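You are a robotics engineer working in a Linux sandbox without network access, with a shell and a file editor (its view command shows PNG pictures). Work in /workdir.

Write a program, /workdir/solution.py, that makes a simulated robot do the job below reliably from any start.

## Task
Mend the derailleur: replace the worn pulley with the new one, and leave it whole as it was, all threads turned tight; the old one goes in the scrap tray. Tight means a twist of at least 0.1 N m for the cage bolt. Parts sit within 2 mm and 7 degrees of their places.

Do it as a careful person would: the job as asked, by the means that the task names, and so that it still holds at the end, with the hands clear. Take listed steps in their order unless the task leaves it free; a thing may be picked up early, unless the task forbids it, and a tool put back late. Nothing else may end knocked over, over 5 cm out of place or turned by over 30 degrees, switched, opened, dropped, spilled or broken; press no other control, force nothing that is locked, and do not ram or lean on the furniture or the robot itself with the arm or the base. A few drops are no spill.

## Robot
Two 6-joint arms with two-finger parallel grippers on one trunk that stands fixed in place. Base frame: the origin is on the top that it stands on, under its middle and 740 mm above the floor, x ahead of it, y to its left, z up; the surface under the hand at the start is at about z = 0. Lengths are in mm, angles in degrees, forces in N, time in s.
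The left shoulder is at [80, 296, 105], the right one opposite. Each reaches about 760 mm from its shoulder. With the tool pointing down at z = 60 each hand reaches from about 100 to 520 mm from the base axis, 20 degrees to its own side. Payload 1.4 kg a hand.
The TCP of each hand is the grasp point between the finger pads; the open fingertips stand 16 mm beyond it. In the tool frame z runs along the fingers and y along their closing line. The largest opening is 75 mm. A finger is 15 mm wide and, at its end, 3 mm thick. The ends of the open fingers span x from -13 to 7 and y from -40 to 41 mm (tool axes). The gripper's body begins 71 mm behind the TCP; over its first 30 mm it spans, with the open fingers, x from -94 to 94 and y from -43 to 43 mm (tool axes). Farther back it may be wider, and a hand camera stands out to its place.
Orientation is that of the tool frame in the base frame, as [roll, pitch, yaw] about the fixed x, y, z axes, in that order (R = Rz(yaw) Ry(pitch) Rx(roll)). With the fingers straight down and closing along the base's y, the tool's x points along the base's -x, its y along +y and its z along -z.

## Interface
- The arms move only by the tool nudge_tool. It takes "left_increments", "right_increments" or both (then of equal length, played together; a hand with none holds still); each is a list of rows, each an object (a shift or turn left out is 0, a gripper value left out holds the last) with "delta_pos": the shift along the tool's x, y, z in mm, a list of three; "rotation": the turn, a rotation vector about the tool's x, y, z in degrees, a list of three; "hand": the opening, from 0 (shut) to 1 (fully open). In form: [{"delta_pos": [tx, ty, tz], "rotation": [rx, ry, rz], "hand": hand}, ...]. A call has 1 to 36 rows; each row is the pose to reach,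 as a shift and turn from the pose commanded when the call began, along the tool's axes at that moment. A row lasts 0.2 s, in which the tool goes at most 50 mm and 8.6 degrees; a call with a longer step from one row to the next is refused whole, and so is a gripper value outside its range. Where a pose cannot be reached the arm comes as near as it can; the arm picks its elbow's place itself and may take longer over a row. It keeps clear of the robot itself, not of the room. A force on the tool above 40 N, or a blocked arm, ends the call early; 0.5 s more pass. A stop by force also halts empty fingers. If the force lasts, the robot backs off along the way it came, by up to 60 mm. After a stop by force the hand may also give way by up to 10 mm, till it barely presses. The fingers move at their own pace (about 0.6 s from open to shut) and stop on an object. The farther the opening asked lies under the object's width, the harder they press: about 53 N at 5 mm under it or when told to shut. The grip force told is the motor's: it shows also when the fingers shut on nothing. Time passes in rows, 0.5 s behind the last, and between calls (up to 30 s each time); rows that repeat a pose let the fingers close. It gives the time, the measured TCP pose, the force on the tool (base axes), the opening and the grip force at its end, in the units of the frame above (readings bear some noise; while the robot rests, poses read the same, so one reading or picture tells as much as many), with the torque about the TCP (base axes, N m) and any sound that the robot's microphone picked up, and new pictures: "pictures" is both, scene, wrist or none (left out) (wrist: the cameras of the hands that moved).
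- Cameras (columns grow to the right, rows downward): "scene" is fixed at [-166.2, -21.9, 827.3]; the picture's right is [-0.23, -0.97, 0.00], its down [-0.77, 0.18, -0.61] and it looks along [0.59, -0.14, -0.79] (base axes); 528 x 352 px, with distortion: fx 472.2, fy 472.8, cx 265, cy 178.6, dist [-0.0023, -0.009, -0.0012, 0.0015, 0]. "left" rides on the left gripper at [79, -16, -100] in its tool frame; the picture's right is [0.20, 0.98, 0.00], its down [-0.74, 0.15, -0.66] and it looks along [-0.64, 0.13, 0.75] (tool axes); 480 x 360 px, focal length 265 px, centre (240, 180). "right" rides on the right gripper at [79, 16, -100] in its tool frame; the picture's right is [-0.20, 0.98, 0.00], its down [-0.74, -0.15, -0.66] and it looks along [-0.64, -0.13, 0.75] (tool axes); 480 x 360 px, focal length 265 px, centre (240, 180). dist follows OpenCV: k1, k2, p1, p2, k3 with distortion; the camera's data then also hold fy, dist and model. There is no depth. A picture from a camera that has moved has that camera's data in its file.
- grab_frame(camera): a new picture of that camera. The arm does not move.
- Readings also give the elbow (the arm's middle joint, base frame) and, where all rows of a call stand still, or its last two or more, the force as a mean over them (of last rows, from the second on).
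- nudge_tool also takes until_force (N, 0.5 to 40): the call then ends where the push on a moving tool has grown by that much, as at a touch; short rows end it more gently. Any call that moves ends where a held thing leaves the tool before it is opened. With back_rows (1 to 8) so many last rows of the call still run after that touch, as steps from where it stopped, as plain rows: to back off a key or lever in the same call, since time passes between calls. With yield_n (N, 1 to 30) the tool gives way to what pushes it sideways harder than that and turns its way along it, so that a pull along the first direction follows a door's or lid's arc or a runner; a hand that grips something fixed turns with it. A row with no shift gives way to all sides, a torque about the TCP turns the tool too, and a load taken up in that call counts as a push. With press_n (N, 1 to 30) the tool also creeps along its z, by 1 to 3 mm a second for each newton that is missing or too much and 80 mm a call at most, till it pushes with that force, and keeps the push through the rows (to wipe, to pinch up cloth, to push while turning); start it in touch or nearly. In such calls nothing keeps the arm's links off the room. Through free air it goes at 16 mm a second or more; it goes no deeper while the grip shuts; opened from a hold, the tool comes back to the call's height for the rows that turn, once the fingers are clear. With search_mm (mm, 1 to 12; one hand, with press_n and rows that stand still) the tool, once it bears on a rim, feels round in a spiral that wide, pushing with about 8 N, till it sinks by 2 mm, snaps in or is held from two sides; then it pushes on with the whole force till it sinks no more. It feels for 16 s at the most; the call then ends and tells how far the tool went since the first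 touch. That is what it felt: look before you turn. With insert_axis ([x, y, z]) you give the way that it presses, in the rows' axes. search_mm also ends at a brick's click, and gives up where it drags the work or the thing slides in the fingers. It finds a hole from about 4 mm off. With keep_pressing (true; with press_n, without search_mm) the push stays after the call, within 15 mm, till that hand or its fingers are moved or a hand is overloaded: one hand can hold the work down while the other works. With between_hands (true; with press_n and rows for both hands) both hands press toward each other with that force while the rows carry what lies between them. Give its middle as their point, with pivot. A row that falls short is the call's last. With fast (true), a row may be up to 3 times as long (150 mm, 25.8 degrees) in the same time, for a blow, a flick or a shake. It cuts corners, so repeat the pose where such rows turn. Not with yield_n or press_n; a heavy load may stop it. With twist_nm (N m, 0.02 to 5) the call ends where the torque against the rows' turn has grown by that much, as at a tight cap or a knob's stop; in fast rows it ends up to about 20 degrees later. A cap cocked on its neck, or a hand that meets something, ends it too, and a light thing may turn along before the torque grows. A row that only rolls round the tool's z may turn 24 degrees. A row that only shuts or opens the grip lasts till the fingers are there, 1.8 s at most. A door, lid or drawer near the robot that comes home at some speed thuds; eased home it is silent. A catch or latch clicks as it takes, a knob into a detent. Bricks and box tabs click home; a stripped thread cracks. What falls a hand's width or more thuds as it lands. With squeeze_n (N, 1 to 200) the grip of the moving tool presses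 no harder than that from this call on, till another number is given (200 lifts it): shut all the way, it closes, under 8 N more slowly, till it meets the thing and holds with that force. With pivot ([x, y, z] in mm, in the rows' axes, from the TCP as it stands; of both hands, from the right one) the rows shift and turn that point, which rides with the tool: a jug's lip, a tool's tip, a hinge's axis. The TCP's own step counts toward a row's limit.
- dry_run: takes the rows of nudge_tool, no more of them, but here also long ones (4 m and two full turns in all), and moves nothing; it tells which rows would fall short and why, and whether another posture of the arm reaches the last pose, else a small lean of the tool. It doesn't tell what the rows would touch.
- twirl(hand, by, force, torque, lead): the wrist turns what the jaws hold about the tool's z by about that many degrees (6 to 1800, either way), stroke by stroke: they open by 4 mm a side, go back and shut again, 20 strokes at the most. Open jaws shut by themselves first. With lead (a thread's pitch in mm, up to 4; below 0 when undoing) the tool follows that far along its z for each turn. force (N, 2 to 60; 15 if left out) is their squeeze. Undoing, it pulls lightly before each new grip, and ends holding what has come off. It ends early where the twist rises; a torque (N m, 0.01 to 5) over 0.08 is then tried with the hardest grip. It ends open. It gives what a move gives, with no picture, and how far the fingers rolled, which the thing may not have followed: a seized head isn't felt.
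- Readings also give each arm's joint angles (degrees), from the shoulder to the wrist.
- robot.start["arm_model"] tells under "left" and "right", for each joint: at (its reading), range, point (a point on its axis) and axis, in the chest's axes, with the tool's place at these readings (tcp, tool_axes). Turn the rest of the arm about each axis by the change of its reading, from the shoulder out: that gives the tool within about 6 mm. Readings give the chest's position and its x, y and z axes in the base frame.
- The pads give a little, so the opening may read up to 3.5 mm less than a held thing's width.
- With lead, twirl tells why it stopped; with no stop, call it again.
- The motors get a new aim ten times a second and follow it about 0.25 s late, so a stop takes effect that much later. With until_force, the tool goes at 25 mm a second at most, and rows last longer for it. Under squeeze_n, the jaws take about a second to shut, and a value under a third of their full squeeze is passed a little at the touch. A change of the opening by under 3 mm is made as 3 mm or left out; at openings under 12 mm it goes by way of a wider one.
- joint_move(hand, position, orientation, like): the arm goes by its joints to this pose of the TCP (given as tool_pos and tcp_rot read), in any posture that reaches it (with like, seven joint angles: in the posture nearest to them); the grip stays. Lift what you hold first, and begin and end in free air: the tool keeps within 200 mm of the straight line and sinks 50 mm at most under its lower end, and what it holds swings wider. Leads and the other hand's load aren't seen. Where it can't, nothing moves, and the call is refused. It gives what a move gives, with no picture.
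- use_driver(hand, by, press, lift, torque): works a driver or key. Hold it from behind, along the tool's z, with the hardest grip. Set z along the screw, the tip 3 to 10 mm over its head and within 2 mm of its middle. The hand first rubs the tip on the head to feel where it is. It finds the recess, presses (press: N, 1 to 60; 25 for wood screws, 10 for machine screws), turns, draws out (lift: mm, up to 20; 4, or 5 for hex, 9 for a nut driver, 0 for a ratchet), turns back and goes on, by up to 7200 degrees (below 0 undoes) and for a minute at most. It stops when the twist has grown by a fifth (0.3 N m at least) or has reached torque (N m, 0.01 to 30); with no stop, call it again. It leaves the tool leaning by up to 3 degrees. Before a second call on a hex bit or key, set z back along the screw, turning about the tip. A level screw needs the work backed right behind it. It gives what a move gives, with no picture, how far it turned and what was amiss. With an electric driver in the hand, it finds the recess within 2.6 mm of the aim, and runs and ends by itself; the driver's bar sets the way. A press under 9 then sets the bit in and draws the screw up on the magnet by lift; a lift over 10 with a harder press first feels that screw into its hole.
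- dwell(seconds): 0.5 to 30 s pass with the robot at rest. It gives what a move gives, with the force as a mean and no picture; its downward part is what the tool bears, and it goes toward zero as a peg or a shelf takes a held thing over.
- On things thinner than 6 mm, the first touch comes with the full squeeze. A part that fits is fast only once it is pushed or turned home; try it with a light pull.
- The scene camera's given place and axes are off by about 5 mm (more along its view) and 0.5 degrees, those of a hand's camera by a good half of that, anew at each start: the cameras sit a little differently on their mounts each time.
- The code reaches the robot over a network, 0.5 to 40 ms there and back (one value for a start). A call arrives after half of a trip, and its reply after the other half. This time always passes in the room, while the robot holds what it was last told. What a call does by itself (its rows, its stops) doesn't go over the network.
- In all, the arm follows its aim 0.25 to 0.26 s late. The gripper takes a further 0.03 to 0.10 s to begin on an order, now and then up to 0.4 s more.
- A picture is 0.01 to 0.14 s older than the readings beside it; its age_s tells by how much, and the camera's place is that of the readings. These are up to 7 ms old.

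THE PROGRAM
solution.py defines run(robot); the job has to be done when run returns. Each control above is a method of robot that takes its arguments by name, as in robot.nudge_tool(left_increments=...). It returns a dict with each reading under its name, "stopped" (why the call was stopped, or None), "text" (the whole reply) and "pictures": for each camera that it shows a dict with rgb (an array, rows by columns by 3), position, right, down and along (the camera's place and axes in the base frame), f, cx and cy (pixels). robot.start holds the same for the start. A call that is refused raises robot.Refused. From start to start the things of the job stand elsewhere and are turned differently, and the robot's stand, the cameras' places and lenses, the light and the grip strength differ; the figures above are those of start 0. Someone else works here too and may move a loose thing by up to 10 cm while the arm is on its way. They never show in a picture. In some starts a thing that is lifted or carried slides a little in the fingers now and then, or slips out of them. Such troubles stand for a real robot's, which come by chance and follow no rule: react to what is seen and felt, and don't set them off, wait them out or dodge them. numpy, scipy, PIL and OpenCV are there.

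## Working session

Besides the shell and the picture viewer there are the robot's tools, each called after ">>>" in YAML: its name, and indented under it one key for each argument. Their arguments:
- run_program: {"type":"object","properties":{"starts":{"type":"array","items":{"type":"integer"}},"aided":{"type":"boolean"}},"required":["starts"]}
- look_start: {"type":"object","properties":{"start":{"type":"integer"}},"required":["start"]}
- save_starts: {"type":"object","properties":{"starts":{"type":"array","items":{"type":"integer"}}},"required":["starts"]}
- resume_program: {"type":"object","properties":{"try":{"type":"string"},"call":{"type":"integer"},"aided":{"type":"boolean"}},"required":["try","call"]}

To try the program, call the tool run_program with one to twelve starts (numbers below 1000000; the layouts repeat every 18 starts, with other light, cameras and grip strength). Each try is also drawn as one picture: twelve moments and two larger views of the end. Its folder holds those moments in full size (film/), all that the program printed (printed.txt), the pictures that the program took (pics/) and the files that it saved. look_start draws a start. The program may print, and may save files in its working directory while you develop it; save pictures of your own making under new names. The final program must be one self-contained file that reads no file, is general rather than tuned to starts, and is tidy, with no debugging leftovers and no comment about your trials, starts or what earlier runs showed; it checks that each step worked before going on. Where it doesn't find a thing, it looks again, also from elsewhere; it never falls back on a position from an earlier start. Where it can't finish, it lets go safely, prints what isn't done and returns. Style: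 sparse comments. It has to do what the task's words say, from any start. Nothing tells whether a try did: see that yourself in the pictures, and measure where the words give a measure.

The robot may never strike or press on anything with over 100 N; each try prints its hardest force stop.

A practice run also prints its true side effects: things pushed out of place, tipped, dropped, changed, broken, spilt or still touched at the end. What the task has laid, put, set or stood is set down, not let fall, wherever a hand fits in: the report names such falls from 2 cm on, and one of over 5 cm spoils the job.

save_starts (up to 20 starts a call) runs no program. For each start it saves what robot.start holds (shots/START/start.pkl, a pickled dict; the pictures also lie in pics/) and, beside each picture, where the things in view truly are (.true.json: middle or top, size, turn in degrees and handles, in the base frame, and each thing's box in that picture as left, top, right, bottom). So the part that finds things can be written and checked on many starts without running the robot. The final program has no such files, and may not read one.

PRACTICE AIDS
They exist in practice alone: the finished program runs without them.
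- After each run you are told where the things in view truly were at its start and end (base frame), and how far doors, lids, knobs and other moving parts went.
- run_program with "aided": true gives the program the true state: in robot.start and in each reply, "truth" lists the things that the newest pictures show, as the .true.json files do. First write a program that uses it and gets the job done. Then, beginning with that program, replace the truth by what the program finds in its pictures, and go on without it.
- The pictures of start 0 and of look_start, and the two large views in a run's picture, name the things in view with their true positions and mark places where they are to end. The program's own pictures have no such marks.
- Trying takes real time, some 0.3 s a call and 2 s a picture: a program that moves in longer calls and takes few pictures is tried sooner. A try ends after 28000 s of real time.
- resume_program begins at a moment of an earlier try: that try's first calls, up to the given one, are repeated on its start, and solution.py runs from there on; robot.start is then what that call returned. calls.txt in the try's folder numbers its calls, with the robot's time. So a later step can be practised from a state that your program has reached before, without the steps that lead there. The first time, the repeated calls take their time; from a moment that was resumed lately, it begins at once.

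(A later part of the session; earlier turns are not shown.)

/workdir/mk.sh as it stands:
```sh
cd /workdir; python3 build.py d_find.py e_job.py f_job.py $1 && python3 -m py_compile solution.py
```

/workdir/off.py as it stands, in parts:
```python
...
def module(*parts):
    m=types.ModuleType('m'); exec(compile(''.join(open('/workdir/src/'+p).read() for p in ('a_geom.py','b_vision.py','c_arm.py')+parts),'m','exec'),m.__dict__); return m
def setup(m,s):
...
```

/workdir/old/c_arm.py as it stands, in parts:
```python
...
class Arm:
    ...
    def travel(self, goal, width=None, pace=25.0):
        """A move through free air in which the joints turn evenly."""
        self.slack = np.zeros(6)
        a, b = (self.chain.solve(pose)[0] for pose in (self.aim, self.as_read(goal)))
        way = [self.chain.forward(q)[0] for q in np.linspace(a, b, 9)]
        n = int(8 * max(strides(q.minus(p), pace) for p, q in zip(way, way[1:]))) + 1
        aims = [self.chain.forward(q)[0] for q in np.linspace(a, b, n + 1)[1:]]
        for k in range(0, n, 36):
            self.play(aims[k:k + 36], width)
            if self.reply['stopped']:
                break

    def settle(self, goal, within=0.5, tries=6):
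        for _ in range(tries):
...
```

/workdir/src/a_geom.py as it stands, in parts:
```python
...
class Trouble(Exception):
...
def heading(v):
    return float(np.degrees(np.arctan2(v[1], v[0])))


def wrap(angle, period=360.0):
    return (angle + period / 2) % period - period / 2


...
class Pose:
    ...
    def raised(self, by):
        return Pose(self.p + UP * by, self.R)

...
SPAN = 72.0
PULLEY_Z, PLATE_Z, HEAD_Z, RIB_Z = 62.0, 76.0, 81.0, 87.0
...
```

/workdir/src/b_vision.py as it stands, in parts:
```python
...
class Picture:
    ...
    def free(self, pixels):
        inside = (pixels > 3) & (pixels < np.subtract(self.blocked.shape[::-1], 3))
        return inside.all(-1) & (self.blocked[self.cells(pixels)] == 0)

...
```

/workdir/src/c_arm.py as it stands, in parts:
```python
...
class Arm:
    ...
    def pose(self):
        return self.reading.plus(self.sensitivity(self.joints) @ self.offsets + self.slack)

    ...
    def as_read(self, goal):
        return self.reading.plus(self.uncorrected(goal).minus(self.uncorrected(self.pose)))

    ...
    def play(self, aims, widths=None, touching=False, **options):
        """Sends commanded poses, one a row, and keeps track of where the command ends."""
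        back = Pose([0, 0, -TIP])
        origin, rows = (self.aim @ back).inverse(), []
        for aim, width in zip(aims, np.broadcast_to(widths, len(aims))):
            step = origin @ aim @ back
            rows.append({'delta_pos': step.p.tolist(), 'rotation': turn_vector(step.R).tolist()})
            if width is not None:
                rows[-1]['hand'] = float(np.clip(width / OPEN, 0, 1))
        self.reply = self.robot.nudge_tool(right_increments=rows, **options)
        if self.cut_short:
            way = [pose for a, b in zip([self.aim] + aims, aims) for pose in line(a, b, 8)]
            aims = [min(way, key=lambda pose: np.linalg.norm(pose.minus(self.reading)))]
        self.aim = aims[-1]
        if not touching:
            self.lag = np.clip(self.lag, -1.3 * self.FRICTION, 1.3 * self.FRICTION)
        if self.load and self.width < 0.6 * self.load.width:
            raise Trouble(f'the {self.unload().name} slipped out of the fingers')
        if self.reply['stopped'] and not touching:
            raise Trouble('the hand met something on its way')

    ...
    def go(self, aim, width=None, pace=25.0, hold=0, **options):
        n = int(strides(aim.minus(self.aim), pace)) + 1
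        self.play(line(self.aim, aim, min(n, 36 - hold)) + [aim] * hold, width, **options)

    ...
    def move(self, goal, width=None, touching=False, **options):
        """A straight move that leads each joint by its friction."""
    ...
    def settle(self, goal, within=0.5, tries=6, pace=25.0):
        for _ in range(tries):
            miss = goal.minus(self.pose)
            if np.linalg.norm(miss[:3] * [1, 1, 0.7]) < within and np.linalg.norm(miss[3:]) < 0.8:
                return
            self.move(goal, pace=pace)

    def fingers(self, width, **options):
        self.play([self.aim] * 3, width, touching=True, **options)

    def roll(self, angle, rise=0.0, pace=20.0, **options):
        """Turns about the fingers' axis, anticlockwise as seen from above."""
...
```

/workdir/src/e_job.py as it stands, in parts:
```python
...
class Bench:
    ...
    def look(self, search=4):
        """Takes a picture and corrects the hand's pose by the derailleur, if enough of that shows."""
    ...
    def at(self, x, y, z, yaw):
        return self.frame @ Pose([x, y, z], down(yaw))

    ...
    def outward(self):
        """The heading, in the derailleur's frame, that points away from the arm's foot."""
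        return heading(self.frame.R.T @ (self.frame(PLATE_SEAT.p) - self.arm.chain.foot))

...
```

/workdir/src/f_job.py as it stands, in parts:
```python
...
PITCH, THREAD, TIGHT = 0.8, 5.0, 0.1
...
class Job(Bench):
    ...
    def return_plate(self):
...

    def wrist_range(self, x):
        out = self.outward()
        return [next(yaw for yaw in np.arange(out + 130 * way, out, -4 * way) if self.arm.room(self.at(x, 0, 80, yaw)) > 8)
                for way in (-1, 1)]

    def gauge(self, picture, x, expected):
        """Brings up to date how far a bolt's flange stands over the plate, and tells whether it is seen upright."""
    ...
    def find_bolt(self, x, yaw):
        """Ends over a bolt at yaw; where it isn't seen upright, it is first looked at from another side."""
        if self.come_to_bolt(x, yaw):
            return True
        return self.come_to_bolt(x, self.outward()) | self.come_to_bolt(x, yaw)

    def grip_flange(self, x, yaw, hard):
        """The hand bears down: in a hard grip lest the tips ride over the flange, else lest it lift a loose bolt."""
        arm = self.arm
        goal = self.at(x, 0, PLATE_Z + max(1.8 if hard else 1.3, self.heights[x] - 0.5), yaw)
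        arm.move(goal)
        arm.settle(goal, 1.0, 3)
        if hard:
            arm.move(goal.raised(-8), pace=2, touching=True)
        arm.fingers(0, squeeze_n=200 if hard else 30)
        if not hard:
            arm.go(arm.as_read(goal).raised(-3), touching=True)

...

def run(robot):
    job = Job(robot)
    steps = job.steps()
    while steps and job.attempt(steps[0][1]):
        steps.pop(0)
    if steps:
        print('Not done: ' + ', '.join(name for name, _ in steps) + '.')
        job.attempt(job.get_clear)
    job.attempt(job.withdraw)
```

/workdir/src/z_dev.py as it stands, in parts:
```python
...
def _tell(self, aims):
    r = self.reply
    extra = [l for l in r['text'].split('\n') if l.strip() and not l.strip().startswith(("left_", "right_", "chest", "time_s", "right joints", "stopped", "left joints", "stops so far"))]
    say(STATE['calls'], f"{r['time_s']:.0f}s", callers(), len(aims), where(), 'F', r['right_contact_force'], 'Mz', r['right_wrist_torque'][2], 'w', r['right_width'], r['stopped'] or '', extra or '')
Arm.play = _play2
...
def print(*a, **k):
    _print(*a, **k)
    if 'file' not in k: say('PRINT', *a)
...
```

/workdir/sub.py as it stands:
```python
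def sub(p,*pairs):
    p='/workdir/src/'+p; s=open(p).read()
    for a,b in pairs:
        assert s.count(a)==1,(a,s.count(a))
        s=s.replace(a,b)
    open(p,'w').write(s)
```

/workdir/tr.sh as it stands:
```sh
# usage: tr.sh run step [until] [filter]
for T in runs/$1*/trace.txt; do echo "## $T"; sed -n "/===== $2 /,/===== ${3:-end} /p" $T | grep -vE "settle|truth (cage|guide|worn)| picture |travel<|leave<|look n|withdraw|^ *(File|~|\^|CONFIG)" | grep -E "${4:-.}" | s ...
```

View /workdir/runs/043_start45/film.png

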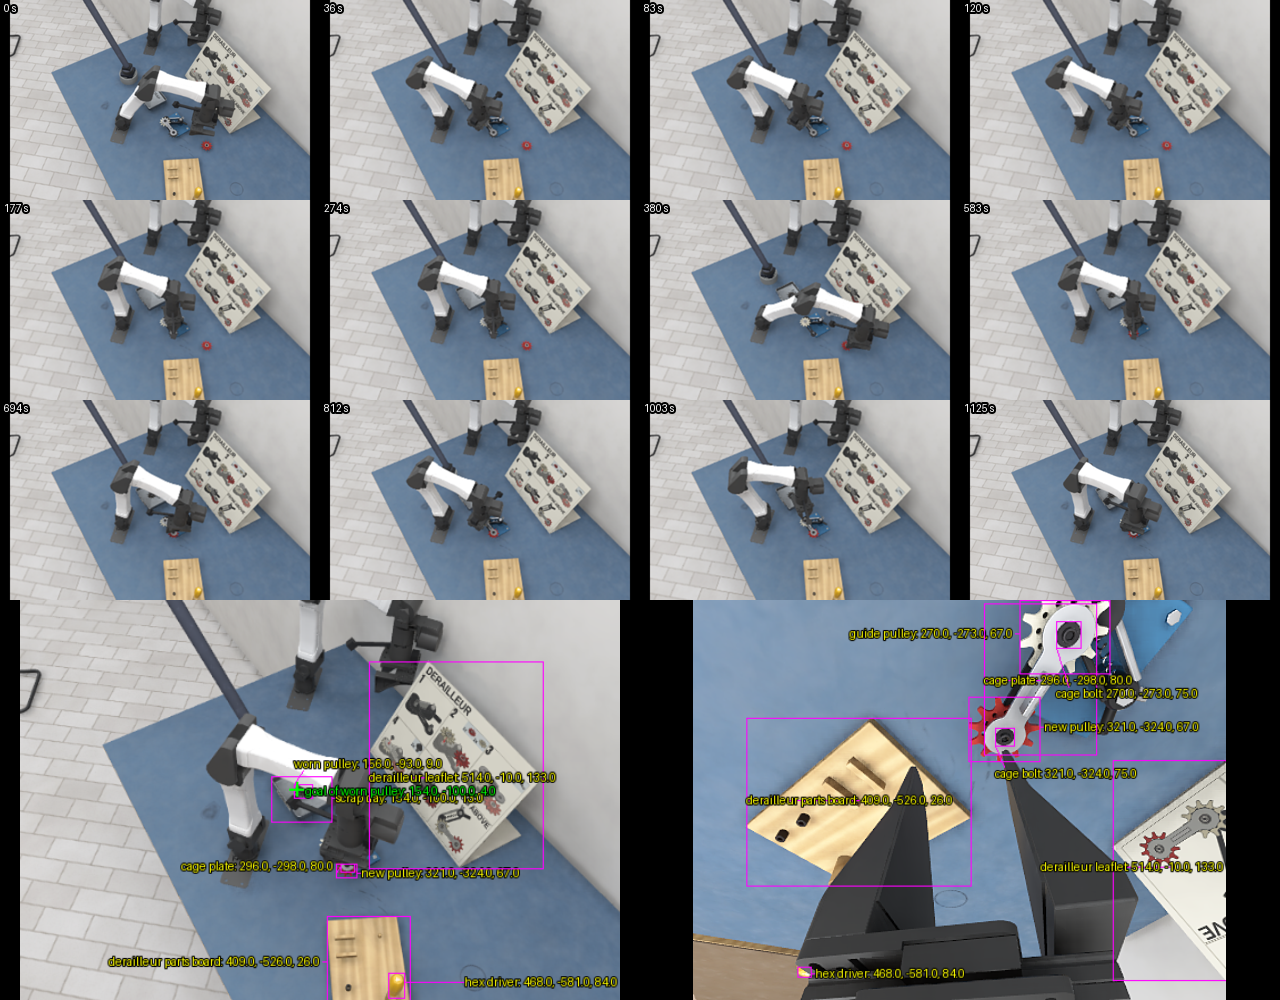

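```bash
cd /workdir; sed -n '700,775p' runs/043_start45/trace.txt | grep -vE "picture|settle|turn_back|look n" | sed 's/go<move<//; s/  */ /g; s/\[ /[/g; s/stopped in row/STOP/; s/(right hand): the//' | cut -c1-150; grep -m1 "passed its" runs/043_start45/trace.txt | cut -c100-; for s in 36 37 39 46 51; do tail -n 1 runs/043_start$s/trace.txt | cut -c1-100; cat runs/043_start$s/printed.txt | tail -n 3; done
```

```text
499 629s roll<twist<run_in 4 [71.5 0.5 75.6 0.2 0. -69.7] F [-0.3, -1.3, 5.4] Mz 0.07 w 12.0 
500 630s roll<twist<run_in 4 [71.6 0.2 75.7 0.2 -0.1 -71.7] F [-0.9, -0.3, 5.1] Mz 0.03 w 12.0 
501 632s roll<twist<run_in 4 [71.4 0.3 75.8 0.2 0.1 -73.8] F [1.3, -0.3, 4.6] Mz 0.02 w 12.0 
502 633s roll<twist<run_in 4 [71.5 0.3 75.7 0.4 -0.1 -75.9] F [0.1, -1.3, 5.1] Mz 0.06 w 12.0 
503 635s roll<twist<run_in 4 [71.5 0.4 75.7 0.2 0. -78.1] F [-1.4, -1.9, 5.3] Mz 0.0 w 12.0 
 truth cage bolt [72.1 0. 75. ] -155.0 0
 gauge n 21 1.0 expected 0.36 now 0.22
508 642s move<grip_flange<run_in 1 [70.8 -0.1 75.9 -0.4 0.3 157.4] F [-1.1, -0.4, 0.0] Mz 0.01 w 21.2 
510 645s move<grip_flange<run_in 6 [73.3 0.2 75.6 0.6 -0.4 157.9] F [0.2, 1.8, 6.2] Mz -0.01 w 21.2 
511 646s fingers<grip_flange<run_in 3 [73. -0.5 75.7 0.3 -0.4 157.5] F [-0.4, 1.0, 6.6] Mz -0.01 w 12.0 
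512 658s roll<run_in 30 [71.9 1. 75.4 0.6 0.7 -65.9] F [-0.6, -0.9, 5.6] Mz 0.01 w 12.0 
513 659s run_in 1 [71.8 1.2 75.6 1. 0.7 -65.7] F [0.3, 0.1, 3.6] Mz 0.0 w 12.0 
514 660s roll<twist<run_in 4 [71.7 1.3 75.5 1.3 0.5 -67.3] F [-1.8, -0.2, 3.5] Mz 0.01 w 12.0 
515 662s roll<twist<run_in 4 [71.5 1.5 75.4 1.4 0.5 -69.1] F [-2.1, 0.0, 3.9] Mz -0.01 w 12.0 
516 663s roll<twist<run_in 4 [71.7 1.4 75.5 1.4 0.7 -70.9] F [-1.1, -1.8, 3.8] Mz 0.03 w 12.0 
517 665s roll<twist<run_in 4 [71.8 1.4 75.6 1.4 0.6 -73.2] F [-1.2, -0.8, 5.6] Mz 0.05 w 12.0 
518 666s roll<twist<run_in 4 [71.4 1.7 75.5 1.4 0.5 -75.5] F [-0.2, -0.2, 4.9] Mz 0.05 w 12.0 
519 668s roll<twist<run_in 4 [71.5 1.7 75.5 1.3 0.8 -77.3] F [-1.4, -1.0, 3.9] Mz 0.04 w 12.0 
 truth cage bolt [72.1 0. 75. ] -17.0 0
 gauge n 24 1.0 expected -0.3 now -0.19
524 675s move<grip_flange<run_in 1 [71.8 -0.9 76.8 -0.2 0.1 157.5] F [0.0, 0.2, 0.7] Mz 0.0 w 20.8 
526 678s move<grip_flange<run_in 5 [72.2 1.7 75.9 0.2 -0.4 158. ] F [0.4, -0.1, 4.2] Mz 0.01 w 20.8 
527 679s fingers<grip_flange<run_in 3 [71.8 -0.2 75.9 -0.2 -0.3 157.9] F [0.8, -1.0, 3.0] Mz -0.01 w 12.0 
528 685s roll<run_in 30 [66.3 -16.4 77.5 -3.7 0.2 65.6] F [0.4, 0.0, 0.5] Mz -0.02 w 0.0 STOP 13  held thing left the tool; the commanded pose is now 
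529 686s run_in 1 [62.8 -27.2 79.5 -5.9 0.4 65.4] F [2.8, -0.2, 1.7] Mz -0.02 w 0.0 
530 688s roll<twist<run_in 4 [62.4 -27.5 79.8 -6. 0.2 63.7] F [-0.5, 0.1, -0.3] Mz 0.0 w 0.0 
531 689s roll<twist<run_in 4 [61.7 -27.8 79.7 -6. 0.2 61.6] F [0.5, -0.2, 0.3] Mz 0.01 w 0.0 
532 691s roll<twist<run_in 4 [61.9 -28.9 79.5 -6. 0.3 59.4] F [0.1, -0.7, 0.0] Mz 0.01 w 0.0 
533 692s roll<twist<run_in 4 [61.5 -29.1 79.5 -6. 0.4 57.4] F [-0.3, -0.3, 0.3] Mz 0.01 w 0.0 
534 694s roll<twist<run_in 4 [61. -28.3 79.2 -6. 0.4 55.6] F [-0.7, 0.4, -0.3] Mz 0.03 w 0.0 
535 695s roll<twist<run_in 4 [61. -28.9 79.2 -6. 0.4 53.4] F [0.5, -0.3, -0.5] Mz 0.04 w 0.0 
 truth cage bolt [72.1 0. 75. ] -93.0 0
 gauge n 19 1.0 expected -0.72 now -0.31
540 701s move<grip_flange<run_in 1 [71. -0.5 77.3 -0.4 0.3 157.5] F [-0.9, -0.4, -1.1] Mz 0.01 w 21.0 
542 704s move<grip_flange<run_in 5 [72.2 0.2 76. 0.4 -0.4 157.6] F [-1.4, 1.3, 4.3] Mz 0.03 w 21.0 
543 705s fingers<grip_flange<run_in 3 [73.1 -0.2 76.1 0.3 -0.7 157.6] F [-0.7, 0.0, 2.1] Mz -0.06 w 12.0 
544 707s roll<run_in 30 [80.9 -9. 79.1 -2. -3. 136.8] F [0.4, 0.3, 0.0] Mz 0.0 w 0.0 STOP 4  force on the tool passed its limit at 40 N (the readings 
545 708s run_in 1 [88.7 -15.4 82.9 -3.3 -5.9 136. ] F [0.9, 0.5, 0.8] Mz 0.0 w 0.0 
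546 709s roll<twist<run_in 4 [88.4 -15.5 83.8 -3.4 -5.8 134.4] F [-0.1, -0.1, -0.2] Mz 0.01 w 0.0 
547 711s roll<twist<run_in 4 [87.9 -15.8 82.9 -3.5 -5.7 132.4] F [-0.7, -0.5, 0.5] Mz -0.01 w 0.0 
548 712s roll<twist<run_in 4 [88.3 -16. 83.1 -3.4 -5.8 130.6] F [0.2, 0.3, -0.2] Mz 0.04 w 0.0 
549 714s roll<twist<run_in 4 [88.6 -15.6 83. -3.4 -5.8 128.4] F [0.0, -0.9, -0.5] Mz 0.01 w 0.0 
550 716s roll<twist<run_in 4 [88.8 -15.5 83.5 -3.5 -5.7 126.7] F [0.1, 0.0, 1.1] Mz 0.03 w 0.0 
551 717s roll<twist<run_in 4 [88.5 -15.8 83.7 -3.6 -5.7 124.3] F [0.7, -0.1, 0.2] Mz 0.04 w 0.0 
 truth cage bolt [72.1 0. 75. ] -94.0 0
 gauge n 24 1.0 expected -0.83 now -0.26
556 722s move<grip_flange<run_in 1 [71.4 0.3 77.7 -0.1 0.4 157.5] F [0.8, 0.4, 1.0] Mz -0.01 w 21.0 
557 723s move<grip_flange<run_in 4 [71.4 -0.7 75.9 0.4 -0.3 157.5] F [-0.8, 1.8, 5.1] Mz -0.05 w 21.0 
558 725s fingers<grip_flange<run_in 3 [74. -0.8 76.2 0.4 -1.2 157.3] F [-0.3, -0.1, 1.3] Mz -0.05 w 12.0 
559 726s roll<run_in 30 [76.3 -4.1 78.3 -0.6 -1.6 135. ] F [1.6, 0.3, 1.5] Mz 0.05 w 6.8 STOP 4  torque grew by the amount asked; the commanded pose i
560 728s run_in 1 [76.7 -4.4 78.7 -0.3 -2.3 135.1] F [1.7, 0.1, -0.1] Mz 0.06 w 6.8 
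561 729s roll<twist<run_in 4 [76.8 -4.7 78.6 -0.4 -2.3 133.8] F [-0.4, -1.7, -2.6] Mz 0.17 w 6.8 
562 730s roll<twist<run_in 4 [80.9 -7.5 80.5 -0.7 -3.4 130.8] F [-0.1, -0.2, -1.3] Mz -0.01 w 0.0 STOP 4  held thing left the tool; the commanded pose
d in row 4 (right hand): the force on the tool passed its limit at 40 N (the readings are from after the stop); the commanded pose is now the measured one 
497 596s grip_flange<run_in 1 [ 72.6   0.6  78.5   0.3  -0.2 171.2] F [0.4, -0.6, 0.8] Mz 0.0 w 12.2
663 923s move<turn_back<run_in 1 [  0.2   1.7  86.    0.3  -0.  -48.7] F [0.7, -0.4, -1.2] Mz 0.0 w 
665 925s fingers<turn_back<run_in 3 [  1.9   1.1  77.1  -0.2  -0.1 -66.1] F [-0.3, 0.2, 2.1] Mz 0.01
625 880s move<grip_flange<run_in 1 [ -0.8  -1.   77.3  -0.2   0.  173.3] F [0.9, 0.0, 0.8] Mz -0.01 
Setback: the worn pulley slipped out of the fingers.
445 518s move<servo<put_on<return_plate 1 [35.5 -0.6 86.2  0.   0.  -0.4] F [1.0, -0.4, 0.4] Mz -0.0
```

```bash
cd /workdir; grep -h "slipped" runs/*/printed.txt | sort | uniq -c; grep -l "slipped" runs/*/printed.txt; grep -n -B14 -A12 "slipped out" runs/043_start46/trace.txt | grep -v settle | sed 's/go<move<//; s/  */ /g; s/\[ /[/g' | cut -c1-190
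```

```text
      2 Setback: the new pulley slipped out of the fingers.
      1 Setback: the worn pulley slipped out of the fingers.
runs/033_start2/printed.txt
runs/039_start20/printed.txt
runs/043_start46/printed.txt
389-274 354s shift<grip_and_lift<pull_worn<scrap_worn 12 [72.5 -0.5 86.3 -0.2 -0.1 26.9] F [-1.0, 0.4, -0.3] Mz -0.01 w 21.0 
390-275 picture 48 picture<grip_and_lift<pull_worn<scrap_worn
391- truth worn pulley [72.1 0. 84. ] -41.0 0
392- fit_part n 19 0.7 worn in hand [1.1 0.1 7. ] axis [-0.4 0.5] 23.7
393-276 355s move<leave<views_around<way_to_tray<scrap_worn 2 [73.8 0.3 109.4 -0.1 -0.2 26.8] F [-0.7, -0.2, -0.9] Mz 0.01 w 21.0 
394- plan [-205.2 50.7 11. ] axis [0.6 -0.3] yaw 101.8
395-277 360s travel<way_to_tray<scrap_worn 23 [-203. 51.4 124.2 -0. -0.4 101.5] F [1.0, -1.4, -1.2] Mz 0.07 w 21.0 
396-278 361s travel<way_to_tray<scrap_worn 1 [-204.4 50.7 126.1 0.2 0.7 101.8] F [0.7, 0.5, -0.1] Mz -0.02 w 21.0 
397-279 picture 49 picture<way_to_tray<scrap_worn
398- truth worn pulley [-204.4 50.2 124. ] 34.0 1
399- fit_part n 19 0.7 worn in hand [1.2 -0. 7. ] axis [0.2 -0.3] 23.5
400- tray [-205.1 49.6 0. ] axis [0. 0.] yaw -179.0
401-280 362s travel<set_down<scrap_worn 1 [-204.3 50.7 126.1 0.2 0.7 101.8] F [0.1, 0.8, 0.3] Mz 0.02 w 21.0 
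402-281 364s move<set_down<scrap_worn 7 [-203.5 49.4 55.9 0.1 0.5 101.8] F [0.6, 1.6, 0.9] Mz 0.0 w 4.5 stopped in row 7 (right hand): the held thing left the tool; the commanded pose is now
403:PRINT Setback: the worn pulley slipped out of the fingers.
404-282 365s fingers<get_clear 3 [-203.9 49.3 55.9 0. 0.5 101.9] F [0.7, -0.4, 0.3] Mz -0.01 w 21.3 
405-283 366s move<leave<get_clear 4 [-203.6 47.9 101.1 0.1 0.5 102.2] F [1.1, -0.2, -1.0] Mz 0.04 w 21.3 
406-284 367s travel<views<search<scrap_worn 3 [-170.6 44.2 149.3 0.2 0.2 101.2] F [-1.4, -1.5, -1.1] Mz -0.02 w 75.0 
407-285 picture 50 picture<look<views<search<scrap_worn
408- truth worn pulley [-207.9 46.7 9. ] 35.0 0
409- look n 35 0.74 corr [-1.8 -0.3 -0.1 0.1 -0.1 0.3] at [-171.7 42.6 149.2 0.3 0.2 101.5]
410- spots [-334.7 19.1 12. ] [-207.9 46.8 12. ] [-9.5 22. 12. ]
411- spots [-306.2 8.2 70. ] [-205.6 77.9 70. ] [-46. 7.2 70. ]
412- fit_part n 39 0.83 worn [-208.3 45.6 4. ] axis [0.3 -0.9] yaw 63.7
413-===== 5 fitting the new pulley after call 285 417
414- plan [284.2 49.8 12. ] axis [0. 0.] yaw -24.0
415-286 373s travel<approach<take<fit_new 17 [134.4 -30. 125.6 0.4 0. -24. ] F [-1.6, 1.4, -0.6] Mz -0.03 w 59.7 
```

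```bash
cd /workdir; for r in 033_start2 039_start20; do echo "## $r"; grep -B16 -A1 "slipped out" runs/$r/trace.txt | grep -vE "settle|picture" | sed 's/go<move<//; s/  */ /g; s/\[ /[/g' | cut -c1-170; done; echo; grep -l "held thing left" runs/*/trace.txt | tr '\n' ' '; echo; grep -h "held thing left" runs/*/trace.txt | cut -c1-110
```

```text
## 033_start2
637 794s move<put_on<fit_new 7 [70.9 1.1 82.8 1.1 -0.1 47.4] F [2.1, 0.2, 6.3] Mz -0.01 w 20.8 
638 802s rub<put_on<fit_new 36 [70.8 1. 82.7 1.4 -0.2 47.3] F [-0.5, -0.2, 3.6] Mz 0.03 w 20.8 
639 810s rub<put_on<fit_new 36 [70.7 1.3 82.8 1.4 -0.4 47.2] F [-1.3, -0.4, 2.3] Mz 0.01 w 20.8 
640 817s rub<put_on<fit_new 36 [72.3 0.8 80.5 1.3 -0.4 47.2] F [-2.0, 0.1, -0.1] Mz 0.04 w 20.8 
641 820s move<put_on<fit_new 10 [72.3 0.5 79.5 1.5 -1. 47.2] F [1.0, -0.1, 10.9] Mz -0.01 w 20.8 
642 823s move<put_on<fit_new 15 [72.3 1.3 90.8 0.9 -0.1 47.1] F [-0.3, -0.3, 0.1] Mz 0.01 w 20.8 
PRINT Setback: the new pulley didn't go home.
PRINT FAILED in fitting the new pulley call 642 Trouble('gave up')
Traceback (most recent call last):
 File "solution.py", line 1530, in run
 if not job.attempt(lambda: CONFIG.get('instead', {}).get(k, lambda job, g: step())(job, globals())): raise Trouble('gave up')
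 ^^^^^^^^^^^^^^^^^^^^^^^^
<run_path>.Trouble: gave up

643 825s move<leave<free_spot<lay_aside 2 [71.3 2.4 109.3 1.3 0.2 46.8] F [2.1, -0.4, 1.1] Mz -0.02 w 0.0 stopped in row 2 (right hand): the held thing left the tool; the
PRINT Setback: the new pulley slipped out of the fingers.
644 826s fingers<get_clear 3 [71.3 2.2 109.2 1.1 0.2 46.8] F [0.7, -0.7, 0.9] Mz 0.03 w 21.0 
## 039_start20
 fit_part n 42 0.84 new [143.7 73.6 8.3] axis [-22.4 -12.8] yaw 69.2
299 385s move<take<fit_new 1 [138.1 71.2 19. 12.6 -22.9 -6.6] F [-0.4, 0.6, -0.6] Mz -0.04 w 36.9 
 fit_part n 35 0.74 new [143.5 74.2 8.4] axis [-23.3 -12.5] yaw 69.3
305 389s move<grip_and_lift<take<fit_new 5 [140.3 72.6 13.7 12.2 -23.8 -6.9] F [-3.2, -0.7, 4.5] Mz -0.02 w 36.9 
306 390s shift<grip_and_lift<take<fit_new 1 [140.2 72.7 14.1 12.2 -23.8 -6.9] F [-1.3, -0.6, 4.1] Mz 0.04 w 36.9 
307 392s fingers<grip_and_lift<take<fit_new 3 [141.2 73.4 14.5 12.5 -24.1 -6.9] F [-1.0, 0.6, 3.7] Mz -0.01 w 21.5 
308 395s shift<grip_and_lift<take<fit_new 12 [131.4 67.5 26.5 11.8 -23.3 -6.4] F [-0.1, -0.5, -0.1] Mz 0.0 w 21.1 
 truth new pulley [131.5 67.9 24. ] 104.0 27
 fit_part n 32 0.82 new in hand [-0. -0.1 7.2] axis [0.1 0.2] 106.7
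310 396s move<leave<take<fit_new 4 [116. 59.2 66.5 11.8 -23.8 -6.8] F [-1.4, 0.7, -0.8] Mz -0.04 w 0.0 stopped in row 4 (right hand): the held thing left the tool; the co
PRINT Setback: the new pulley slipped out of the fingers.
311 398s fingers<get_clear 3 [115.6 59. 66.5 11.7 -23.7 -6.8] F [0.2, 0.5, 0.1] Mz -0.01 w 21.1 

runs/028_start1/trace.txt runs/030_start0/trace.txt runs/033_start15/trace.txt runs/033_start2/trace.txt runs/033_start3/trace.txt runs/034_start12/trace.txt runs/034_start16/trace.txt runs/039_start20/trace.txt runs/039_start23/trace.txt runs/039_start25/trace.txt runs/039_start29/trace.txt runs/039_start30/trace.txt runs/039_start33/trace.txt runs/039_start34/trace.txt runs/043_start37/trace.txt runs/043_start40/trace.txt runs/043_start44/trace.txt runs/043_start45/trace.txt runs/043_start46/trace.txt runs/043_start49/trace.txt runs/043_start50/trace.txt runs/043_start51/trace.txt 
224 281s fingers<grip_flange<undo 3 [ 71.5   0.7  82.3   0.4  -0.1 -61. ] F [0.4, 0.1, 0.7] Mz -0.02 w 7.0 sto
55 49s go<move<leave<take_new<pick 4 [ 93.9  76.4 109.7   6.4  -3.5  52.6] F [-0.2, -0.1, -0.5] Mz -0.02 w 0.0
863 1012s fingers<grip_head<tighten 3 [  0.6   0.3  79.    0.1   0.2 115.2] F [0.3, 0.8, 1.1] Mz -0.01 w 7.3 s
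1034 1200s fingers<grip_head<tighten 3 [ 1.5  0.1 79.3  0.1  0.2 74.8] F [-0.6, 0.6, 0.8] Mz -0.03 w 6.9 stopp
643 825s move<leave<free_spot<lay_aside 2 [ 71.3   2.4 109.3   1.3   0.2  46.8] F [2.1, -0.4, 1.1] Mz -0.02 w 
539 662s roll<run_in 13 [-0.4 -0.4 81.7 -0.6 -0.1 36.1] F [1.3, -0.7, 0.1] Mz 0.04 w 6.2 stopped in row 7 (rig
674 861s fingers<grip_head<tighten 3 [ 72.1  -0.3  78.6   0.1  -0.4 115.8] F [-0.4, -0.8, 2.5] Mz -0.02 w 6.7 
177 237s roll<undo 13 [ 70.7  -0.1  80.8   0.5  -0.2 -19.4] F [-0.3, 1.2, 0.1] Mz -0.04 w 6.3 stopped in row 3
53 55s roll<undo 13 [  0.2   0.   79.2   0.6  -0.4 -12.2] F [1.6, 1.1, 0.7] Mz -0.04 w 6.3 stopped in row 3 (r
118 142s fingers<grip_flange<undo 3 [ -1.5   1.6  82.1   0.4   0.2 -50.1] F [-0.7, -0.1, -0.1] Mz -0.02 w 6.3 
310 396s move<leave<take<fit_new 4 [116.   59.2  66.5  11.8 -23.8  -6.8] F [-1.4, 0.7, -0.8] Mz -0.04 w 0.0 st
53 56s roll<undo 13 [ -0.6   0.3  78.9   0.6  -0.2 -14.5] F [-2.7, 0.5, -0.1] Mz -0.02 w 6.2 stopped in row 3 
153 192s roll<undo 13 [ 70.5   0.6  79.5   0.5   0.  -13.5] F [-0.3, 1.8, -0.4] Mz 0.05 w 6.2 stopped in row 3
184 233s fingers<grip_flange<undo 3 [ 71.6   1.2  80.4   0.2  -0.  -60. ] F [0.0, -0.5, 0.2] Mz -0.03 w 6.2 st
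219 281s fingers<grip_flange<undo 3 [ 72.1   0.2  82.7   0.3   0.  -60.1] F [0.8, -0.1, 1.1] Mz 0.02 w 6.2 sto
439 518s roll<run_in 13 [ 73.9  -1.7  82.6   0.3  -0.5 139.7] F [2.1, -1.2, 0.5] Mz 0.02 w 6.2 stopped in row 
536 673s roll<run_in 29 [ 80.6 -12.1  77.3  -2.2  -2.6 127.8] F [0.4, 0.0, 0.4] Mz 0.02 w 0.0 stopped in row 6
552 692s roll<run_in 29 [ 80.6 -12.1  77.4  -2.4  -2.9 125.4] F [0.3, 0.2, 0.9] Mz 0.02 w 0.0 stopped in row 6
184 246s roll<undo 13 [72.4  0.3 81.4  0.9 -0.1 22.7] F [-1.7, 0.4, 0.4] Mz -0.02 w 6.3 stopped in row 5 (righ
511 631s roll<run_in 29 [ 82.   -5.5  76.2  -0.6  -2.8 147.1] F [-0.1, -2.6, 0.5] Mz 0.01 w 0.0 stopped in row
527 649s roll<twist<run_in 4 [ 80.7  -2.   79.3  -0.4  -2.9 159.9] F [1.1, -1.6, 0.0] Mz -0.01 w 0.0 stopped i
685 906s roll<run_in 29 [ -0.4 -14.3  80.2  -2.9  -1.3  88.2] F [0.5, -0.1, -0.1] Mz -0.02 w 0.0 stopped in ro
735 960s roll<twist<tighten 4 [  1.3   1.   82.6   0.5  -0.3 158.9] F [-1.9, -0.5, -1.1] Mz 0.03 w 0.0 stopped
150 201s roll<undo 13 [ 70.7   0.3  78.8   0.5  -0.5 -14.6] F [-3.4, -0.5, -0.8] Mz 0.03 w 6.1 stopped in row 
1659 2204s fingers<grip_flange<run_in 3 [ 72.9  -3.   79.9  -0.9  -0.2 165. ] F [-0.5, -1.0, -0.5] Mz 0.02 w 0
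1866 2521s roll<run_in 29 [ -9.7   8.3  79.6   2.5   1.  -41.8] F [0.8, 0.2, -0.5] Mz 0.04 w 0.0 stopped in ro
1881 2540s roll<run_in 29 [ 11.7  -2.8  79.6   0.6  -3.2 154.8] F [-0.2, 0.1, 0.5] Mz 0.0 w 0.0 stopped in row
1897 2559s roll<run_in 29 [ 10.8  -4.7  79.7  -0.1  -3.3 152.6] F [-0.8, -0.1, 0.3] Mz 0.02 w 0.0 stopped in r
1913 2577s roll<run_in 29 [  8.6  -8.3  79.7  -1.2  -3.1 128.9] F [0.4, -0.2, -0.2] Mz 0.0 w 0.0 stopped in ro
730 980s roll<run_in 29 [ -5.8 -19.3  78.2  -3.7   0.6  73.8] F [0.8, 0.2, 0.3] Mz 0.0 w 0.0 stopped in row 14
571 753s roll<run_in 29 [ 81.4  -8.5  79.1  -1.1  -2.9 137.3] F [0.3, -0.1, -0.5] Mz 0.01 w 0.0 stopped in row
593 729s roll<run_in 29 [ 64.1 -18.3  78.1  -3.2   0.8  68.3] F [-0.2, 0.1, -0.2] Mz 0.0 w 0.0 stopped in row 
775 1064s roll<run_in 29 [  8.8 -13.3  78.2  -3.   -3.2 126.1] F [0.3, -0.6, 0.1] Mz 0.01 w 0.0 stopped in row
546 660s roll<run_in 29 [ 81.7 -10.6  77.1  -1.9  -3.  131.8] F [0.2, -0.2, -0.5] Mz 0.02 w 0.0 stopped in row
578 703s roll<run_in 29 [ 80.9 -10.8  77.1  -2.2  -2.9 127.5] F [0.4, -0.9, 0.3] Mz 0.01 w 0.0 stopped in row 
595 725s roll<run_in 29 [ 80.8 -11.9  77.6  -2.5  -2.8 125.3] F [0.1, 0.4, 0.6] Mz -0.02 w 0.0 stopped in row 
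528 685s roll<run_in 30 [ 66.3 -16.4  77.5  -3.7   0.2  65.6] F [0.4, 0.0, 0.5] Mz -0.02 w 0.0 stopped in row 
562 730s roll<twist<run_in 4 [ 80.9  -7.5  80.5  -0.7  -3.4 130.8] F [-0.1, -0.2, -1.3] Mz -0.01 w 0.0 stopped
281 364s move<set_down<scrap_worn 7 [-203.5   49.4   55.9    0.1    0.5  101.8] F [0.6, 1.6, 0.9] Mz 0.0 w 4.5
546 728s roll<run_in 30 [ 79.6 -13.5  77.9  -2.9  -2.9 116.3] F [-0.3, 0.3, -0.5] Mz -0.03 w 0.0 stopped in ro
561 749s roll<run_in 30 [ 82.5  -8.2  79.7  -1.6  -3.6 137.7] F [-0.3, 0.0, 0.1] Mz 0.02 w 0.0 stopped in row 
673 993s roll<run_in 29 [  9.9  -7.1  76.1  -1.4  -2.7 141.3] F [-1.2, -2.1, 2.0] Mz 0.05 w 0.0 stopped in row
681 995s roll<run_in 29 [ -9.5 -13.7  79.7  -2.4  -0.1  48.2] F [0.4, -0.9, -0.7] Mz 0.02 w 0.0 stopped in row
166 206s fingers<grip_flange<undo 3 [ 71.5   0.6  78.8   0.3   0.4 -62.6] F [-2.4, 0.7, -0.9] Mz -0.01 w 6.2 s
```

```bash
cd /workdir; for s in 40 42 44 45 49 50 53; do echo "## $s"; sed -n '/===== 9 /,/===== end/p' runs/043_start$s/trace.txt | awk '/twist<tighten/{for(i=1;i<=NF;i++) if($i=="Mz") printf "%s/%s ", $(i+1)*100, $(i+3); next} /fingers<grip_head/{for(i=1;i<=NF;i++) if($i=="w") printf "<%s> ", $(i+1); next} /truth cage bolt/{printf "[yaw %s] ", $(NF-1)} /PRINT/{print $0} /gauge/{printf "(h %s) ", $NF}' | sed 's/\/2[01]\.[0-9]//g'; done
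```

```text
## 40
(h -0.08) 3 1 2 4 -2 1 <7.1> <16.1> <6.8> 9/7.1 7/7.1 7/7.1 9/7.1 (h -0.09) (h -0.06) 0 3 0 1 0 1 <7.1> <16.1> <6.8> 11/6.8 7/6.8 8/6.8 4/6.8 4/6.8 2/6.8 4/6.8 3/6.8 -1/6.8 -3/6.8 -10/6.8 -7/6.5 -1/6.5 -8/6.5 -10/6.2 -9/6.2 -5/6.2 2/6.2 4/6.2 10/6.2 14/6.2 17/6.2 20/6.2 19/6.2 (h -0.13) PRINT A cage bolt holds a twist of 0.17 N m.
(h -0.03) 0 0 3 2 -1 -1 <6.8> <15.8> <6.5> -10/6.2 -11/6.2 -6/6.2 -1/6.2 8/6.2 14/6.2 18/6.2 17/6.2 18/6.2 (h -0.06) PRINT A cage bolt holds a twist of 0.16 N m.
PRINT ran through
## 42
(h -0.1) -2 2 -3 1 1 0 <7.0> <16.1> <6.6> 12/6.8 14/6.8 19/6.8 13/6.8 16/6.8 [yaw -137.0] (h -0.05) PRINT A cage bolt holds a twist of 0.16 N m.
[yaw -104.0] (h -0.11) 3 2 -4 1 0 1 <6.6> <15.4> <6.1> -4/6.0 8/6.0 11/6.1 19/6.1 12/6.1 17/6.1 22/6.3 [yaw -106.0] (h -0.17) PRINT A cage bolt holds a twist of 0.18 N m.
PRINT ran through
## 44
(h 0.09) 3 1 -1 3 1 -1 <7.3> <16.2> <6.8> <15.9> <6.2> 18/6.5 15/6.5 14/6.5 16/6.5 15/6.8 12/6.8 14/6.8 10/6.8 9/7.0 [yaw -102.0] (h 0.07) PRINT A cage bolt holds a twist of 0.15 N m.
(h 0.32) 1 -1 1 -1 -5 3 <6.8> <15.9> <6.5> 17/6.5 25/6.5 17/6.5 18/6.8 [yaw -93.0] (h 0.29) PRINT A cage bolt holds a twist of 0.20 N m.
PRINT ran through
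## 45
(h 0.03) 5 -4 -1 3 0 -1 <7.2> <16.2> <7.6> <16.4> <6.8> <15.6> <6.0> 4/6.0 11/6.0 11/6.2 15/6.2 22/6.2 18/6.2 [yaw -76.0] (h -0.03) PRINT A cage bolt holds a twist of 0.16 N m.
(h -0.26) 0 1 1 0 4 0 <7.0> <16.0> <6.6> 15/6.6 18/6.8 14/6.8 12/6.8 8/6.8 13/6.8 11/6.8 8/6.8 6/6.8 4/6.8 -1/6.8 4/6.8 -2/6.8 1/6.8 -1/6.8 -2/6.8 -7/6.6 -5/6.4 -11/6.4 -9/6.2 -8/6.2 -4/6.0 1/6.0 8/6.0 12/6.0 16/6.2 16/6.2 16/6.2 15/6.4 23/6.4 [yaw -97.0] (h -0.23) PRINT A cage bolt holds a twist of 0.16 N m.
PRINT ran through
## 49
(h 0.07) 4 0 1 3 3 0 <7.0> <16.0> <6.7> -4/6.5 -6/6.5 -9/6.3 -7/6.3 -8/6.3 0/6.1 7/6.1 17/6.1 13/6.3 17/6.3 15/6.3 14/6.3 19/6.5 15/6.5 18/6.7 15/6.7 13/6.7 15/6.7 11/6.8 14/6.8 12/6.8 11/6.8 9/6.8 8/6.8 11/6.8 4/6.8 3/6.8 3/6.8 -1/6.8 1/6.8 (h 0.07) PRINT A cage bolt holds a twist of 0.15 N m.
(h -0.07) 0 2 0 1 1 -1 <6.7> <15.8> <6.5> -13/6.3 -6/6.3 -2/6.1 0/6.1 9/6.1 11/6.1 13/6.3 15/6.3 20/6.3 13/6.5 11/6.5 14/6.5 11/6.7 11/6.7 3/6.8 9/6.8 13/6.8 7/6.8 7/6.8 7/6.8 5/6.8 4/6.8 -2/6.8 -2/6.8 -2/6.8 -8/6.8 -4/6.7 -7/6.7 -9/6.5 -4/6.5 (h 0.0) PRINT A cage bolt holds a twist of 0.15 N m.
PRINT ran through
## 50
(h -0.3) 2 -2 -2 -6 -1 2 <7.2> <16.2> <7.2> <16.2> <6.9> <15.6> <6.0> 2/6.0 12/6.0 18/6.0 15/6.3 21/6.3 (h -0.25) PRINT A cage bolt holds a twist of 0.19 N m.
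(h -0.29) 3 -2 2 2 2 1 <6.3> <16.5> <6.3> 10/6.3 20/6.3 12/6.3 19/6.3 16/6.3 [yaw -99.0] (h -0.32) PRINT A cage bolt holds a twist of 0.15 N m.
PRINT ran through
## 53
(h -0.1) 0 0 2 1 -3 3 <6.4> <16.5> <6.2> 21/6.2 19/6.2 17/6.4 15/6.4 [yaw -142.0] (h -0.11) PRINT A cage bolt holds a twist of 0.18 N m.
(h -0.4) 2 -2 1 1 -2 4 <6.7> <15.7> <6.4> 15/6.4 18/6.7 11/6.7 9/6.7 17/6.7 14/6.7 11/6.7 13/7.0 [yaw -153.0] (h -0.37) PRINT A cage bolt holds a twist of 0.13 N m.
PRINT ran through
```

```bash
cd /workdir; cp src/f_job.py old/f_job_ctx6b.py; python3 - <<'EOF'
from sub import sub
sub('c_arm.py',
('''        if self.cut_short:
            way = [pose''','''        if self.reply['stopped']:
            aims = [self.reading]
        elif self.cut_short:
            way = [pose'''))
s=open('src/f_job.py').read()
a=s.index("    def grip_flange(self"); b=s.index("\n\ndef run(robot)")
new='''    def grip_flange(self, x, yaw):
        """The hand then bears down a little, lest it lift a loose bolt out."""
        arm = self.arm
        goal = self.at(x, 0, PLATE_Z + max(1.3, self.heights[x] - 0.5), yaw)
        arm.move(goal)
        arm.settle(goal, 1.0, 3)
        arm.fingers(0, squeeze_n=30)
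        arm.go(arm.as_read(goal).raised(-3), touching=True)

    def grip_head(self, x, yaw):
        """Grips the hexagon just over the flange and across its flats, both found by feel."""
        arm, flange = self.arm, PLATE_Z + max(0, self.heights[x])
        height, turns, inward = 2.4, 0, np.sign(self.outward() - yaw)
        for _ in range(8):
            goal = self.at(x, 0, flange + height, yaw + 20 * inward * turns)
            arm.move(goal, 16)
            arm.settle(goal, 0.6, 4)
            arm.fingers(0, squeeze_n=15)
            width = arm.width
            arm.fingers(16)
            if width > 9:
                height = min(4.5, height + 0.6)
            elif width < 4:
                height -= 0.6
            elif width > 7.1 and turns < 3:
                turns += 1
            else:
                arm.fingers(0, squeeze_n=200)
                if 4 < arm.width < 9:
                    arm.go(arm.as_read(goal).raised(-2), touching=True)
                    return
                arm.fingers(16)
        raise Trouble("a cage bolt's head wasn't gripped")

    def screw_to(self, yaw, **options):
        angle = yaw - self.wrist()
        self.arm.roll(angle, PITCH * angle / 360, touching=True, **options)

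    def turn_back(self, x, yaw):
        """Lets go of a bolt, rolls back to yaw and looks at it."""
        arm, now = self.arm, self.wrist()
        arm.fingers(21)
        arm.move(self.at(x, 0, PLATE_Z + self.heights[x] + 8, now))
        arm.roll(yaw - now)
        return self.gauge(self.look(), x, self.heights[x] + PITCH * (now - yaw) / 360) or self.find_bolt(x, yaw)

    def undo(self, x):
        """Turns a bolt out till it stands loose in its bore."""
        low, high = self.wrist_range(x)
        left = THREAD + 0.5 - self.heights[x]
        upright = self.find_bolt(x, low)
        for stroke in range(24):
            if left < 0.1 or not upright and left < 1.2:
                return
            if not upright:
                raise Trouble("a cage bolt isn't seen")
            if self.heights[x] < 0.5 or stroke == 0 and left > THREAD - 0.5:
                self.grip_head(x, low)
                self.screw_to(high, pace=8)
            else:
                self.grip_flange(x, low)
                self.screw_to(min(high, low + 360 * left / PITCH))
            left -= PITCH * (self.wrist() - low) / 360
            upright = self.turn_back(x, low)
            if self.heights[x] < THREAD - 1:
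                left = max(left, THREAD + 0.5 - self.heights[x])
        raise Trouble("a cage bolt won't come undone")

    def run_in(self, x):
        """Turns a bolt down by its flange till it is about a turn short of its seat."""
        low, high = self.wrist_range(x)
        if not self.find_bolt(x, high):
            self.undo(SPAN - x)
            self.return_plate()
            self.find_bolt(x, high)
        for _ in range(18):
            if self.heights[x] < 1.4:
                return
            self.grip_flange(x, high)
            self.screw_to(low)
            if not self.turn_back(x, high):
                raise Trouble("a cage bolt isn't seen upright")
        raise Trouble("a cage bolt won't run down")

    def twist(self, count):
        """Turns clockwise in small steps and yields the torque against that, as a running mean."""
        readings = []
        for _ in range(count):
            self.arm.roll(-2, pace=1, touching=True)
            readings.append(self.arm.reply['right_wrist_torque'][2])
            if len(readings) >= 4:
                yield np.mean(readings[-4:])

    def peak_twist(self, idle):
        """Turns on till the bolt holds well, the fingers begin to ride over its corners, or it proves to run free."""
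        peak = 0
        for k, torque in enumerate(self.twist(30)):
            peak = max(peak, torque - idle)
            if peak > TIGHT + 0.07 or peak > TIGHT and torque - idle < peak - 0.03 or k > 3 and peak < TIGHT / 2:
                break
        return peak

    def tighten(self, x):
        """Turns a bolt home by its head, till the wrist feels that it is tight."""
        low, high = self.wrist_range(x)
        self.run_in(x)
        idle = np.mean(list(self.twist(8)))
        for _ in range(10):
            self.grip_head(x, high)
            self.screw_to(low + 62, pace=8, twist_nm=0.07)
            peak = self.peak_twist(idle)
            self.turn_back(x, high)
            if peak > TIGHT + 0.02 and self.heights[x] < 0.8:
                print(f'A cage bolt holds a twist of {peak:.2f} N m.')
                return
        if peak < TIGHT / 2 or self.heights[x] > 0.8:
            raise Trouble("a cage bolt won't go home")
        print(f'Not certain: a cage bolt was only felt to hold {peak:.2f} N m.')
'''
s=s[:a]+new+s[b:]
s=s.replace('''    def wrist_range(self, x):''','''    def wrist(self):
        out = self.outward()
        return out + wrap(heading(-self.frame.R.T @ self.arm.pose.R[:, 0]) - out)

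    def wrist_range(self, x):''')
open('src/f_job.py','w').write(s)
sub('z_dev.py',("'w', r['right_width'], r['stopped']","'w', r['right_width'], 'g', r['right_finger_force'], r['stopped']"))
EOF
sh mk.sh z_dev.py; : > config.py
```

```text
(no output)
```

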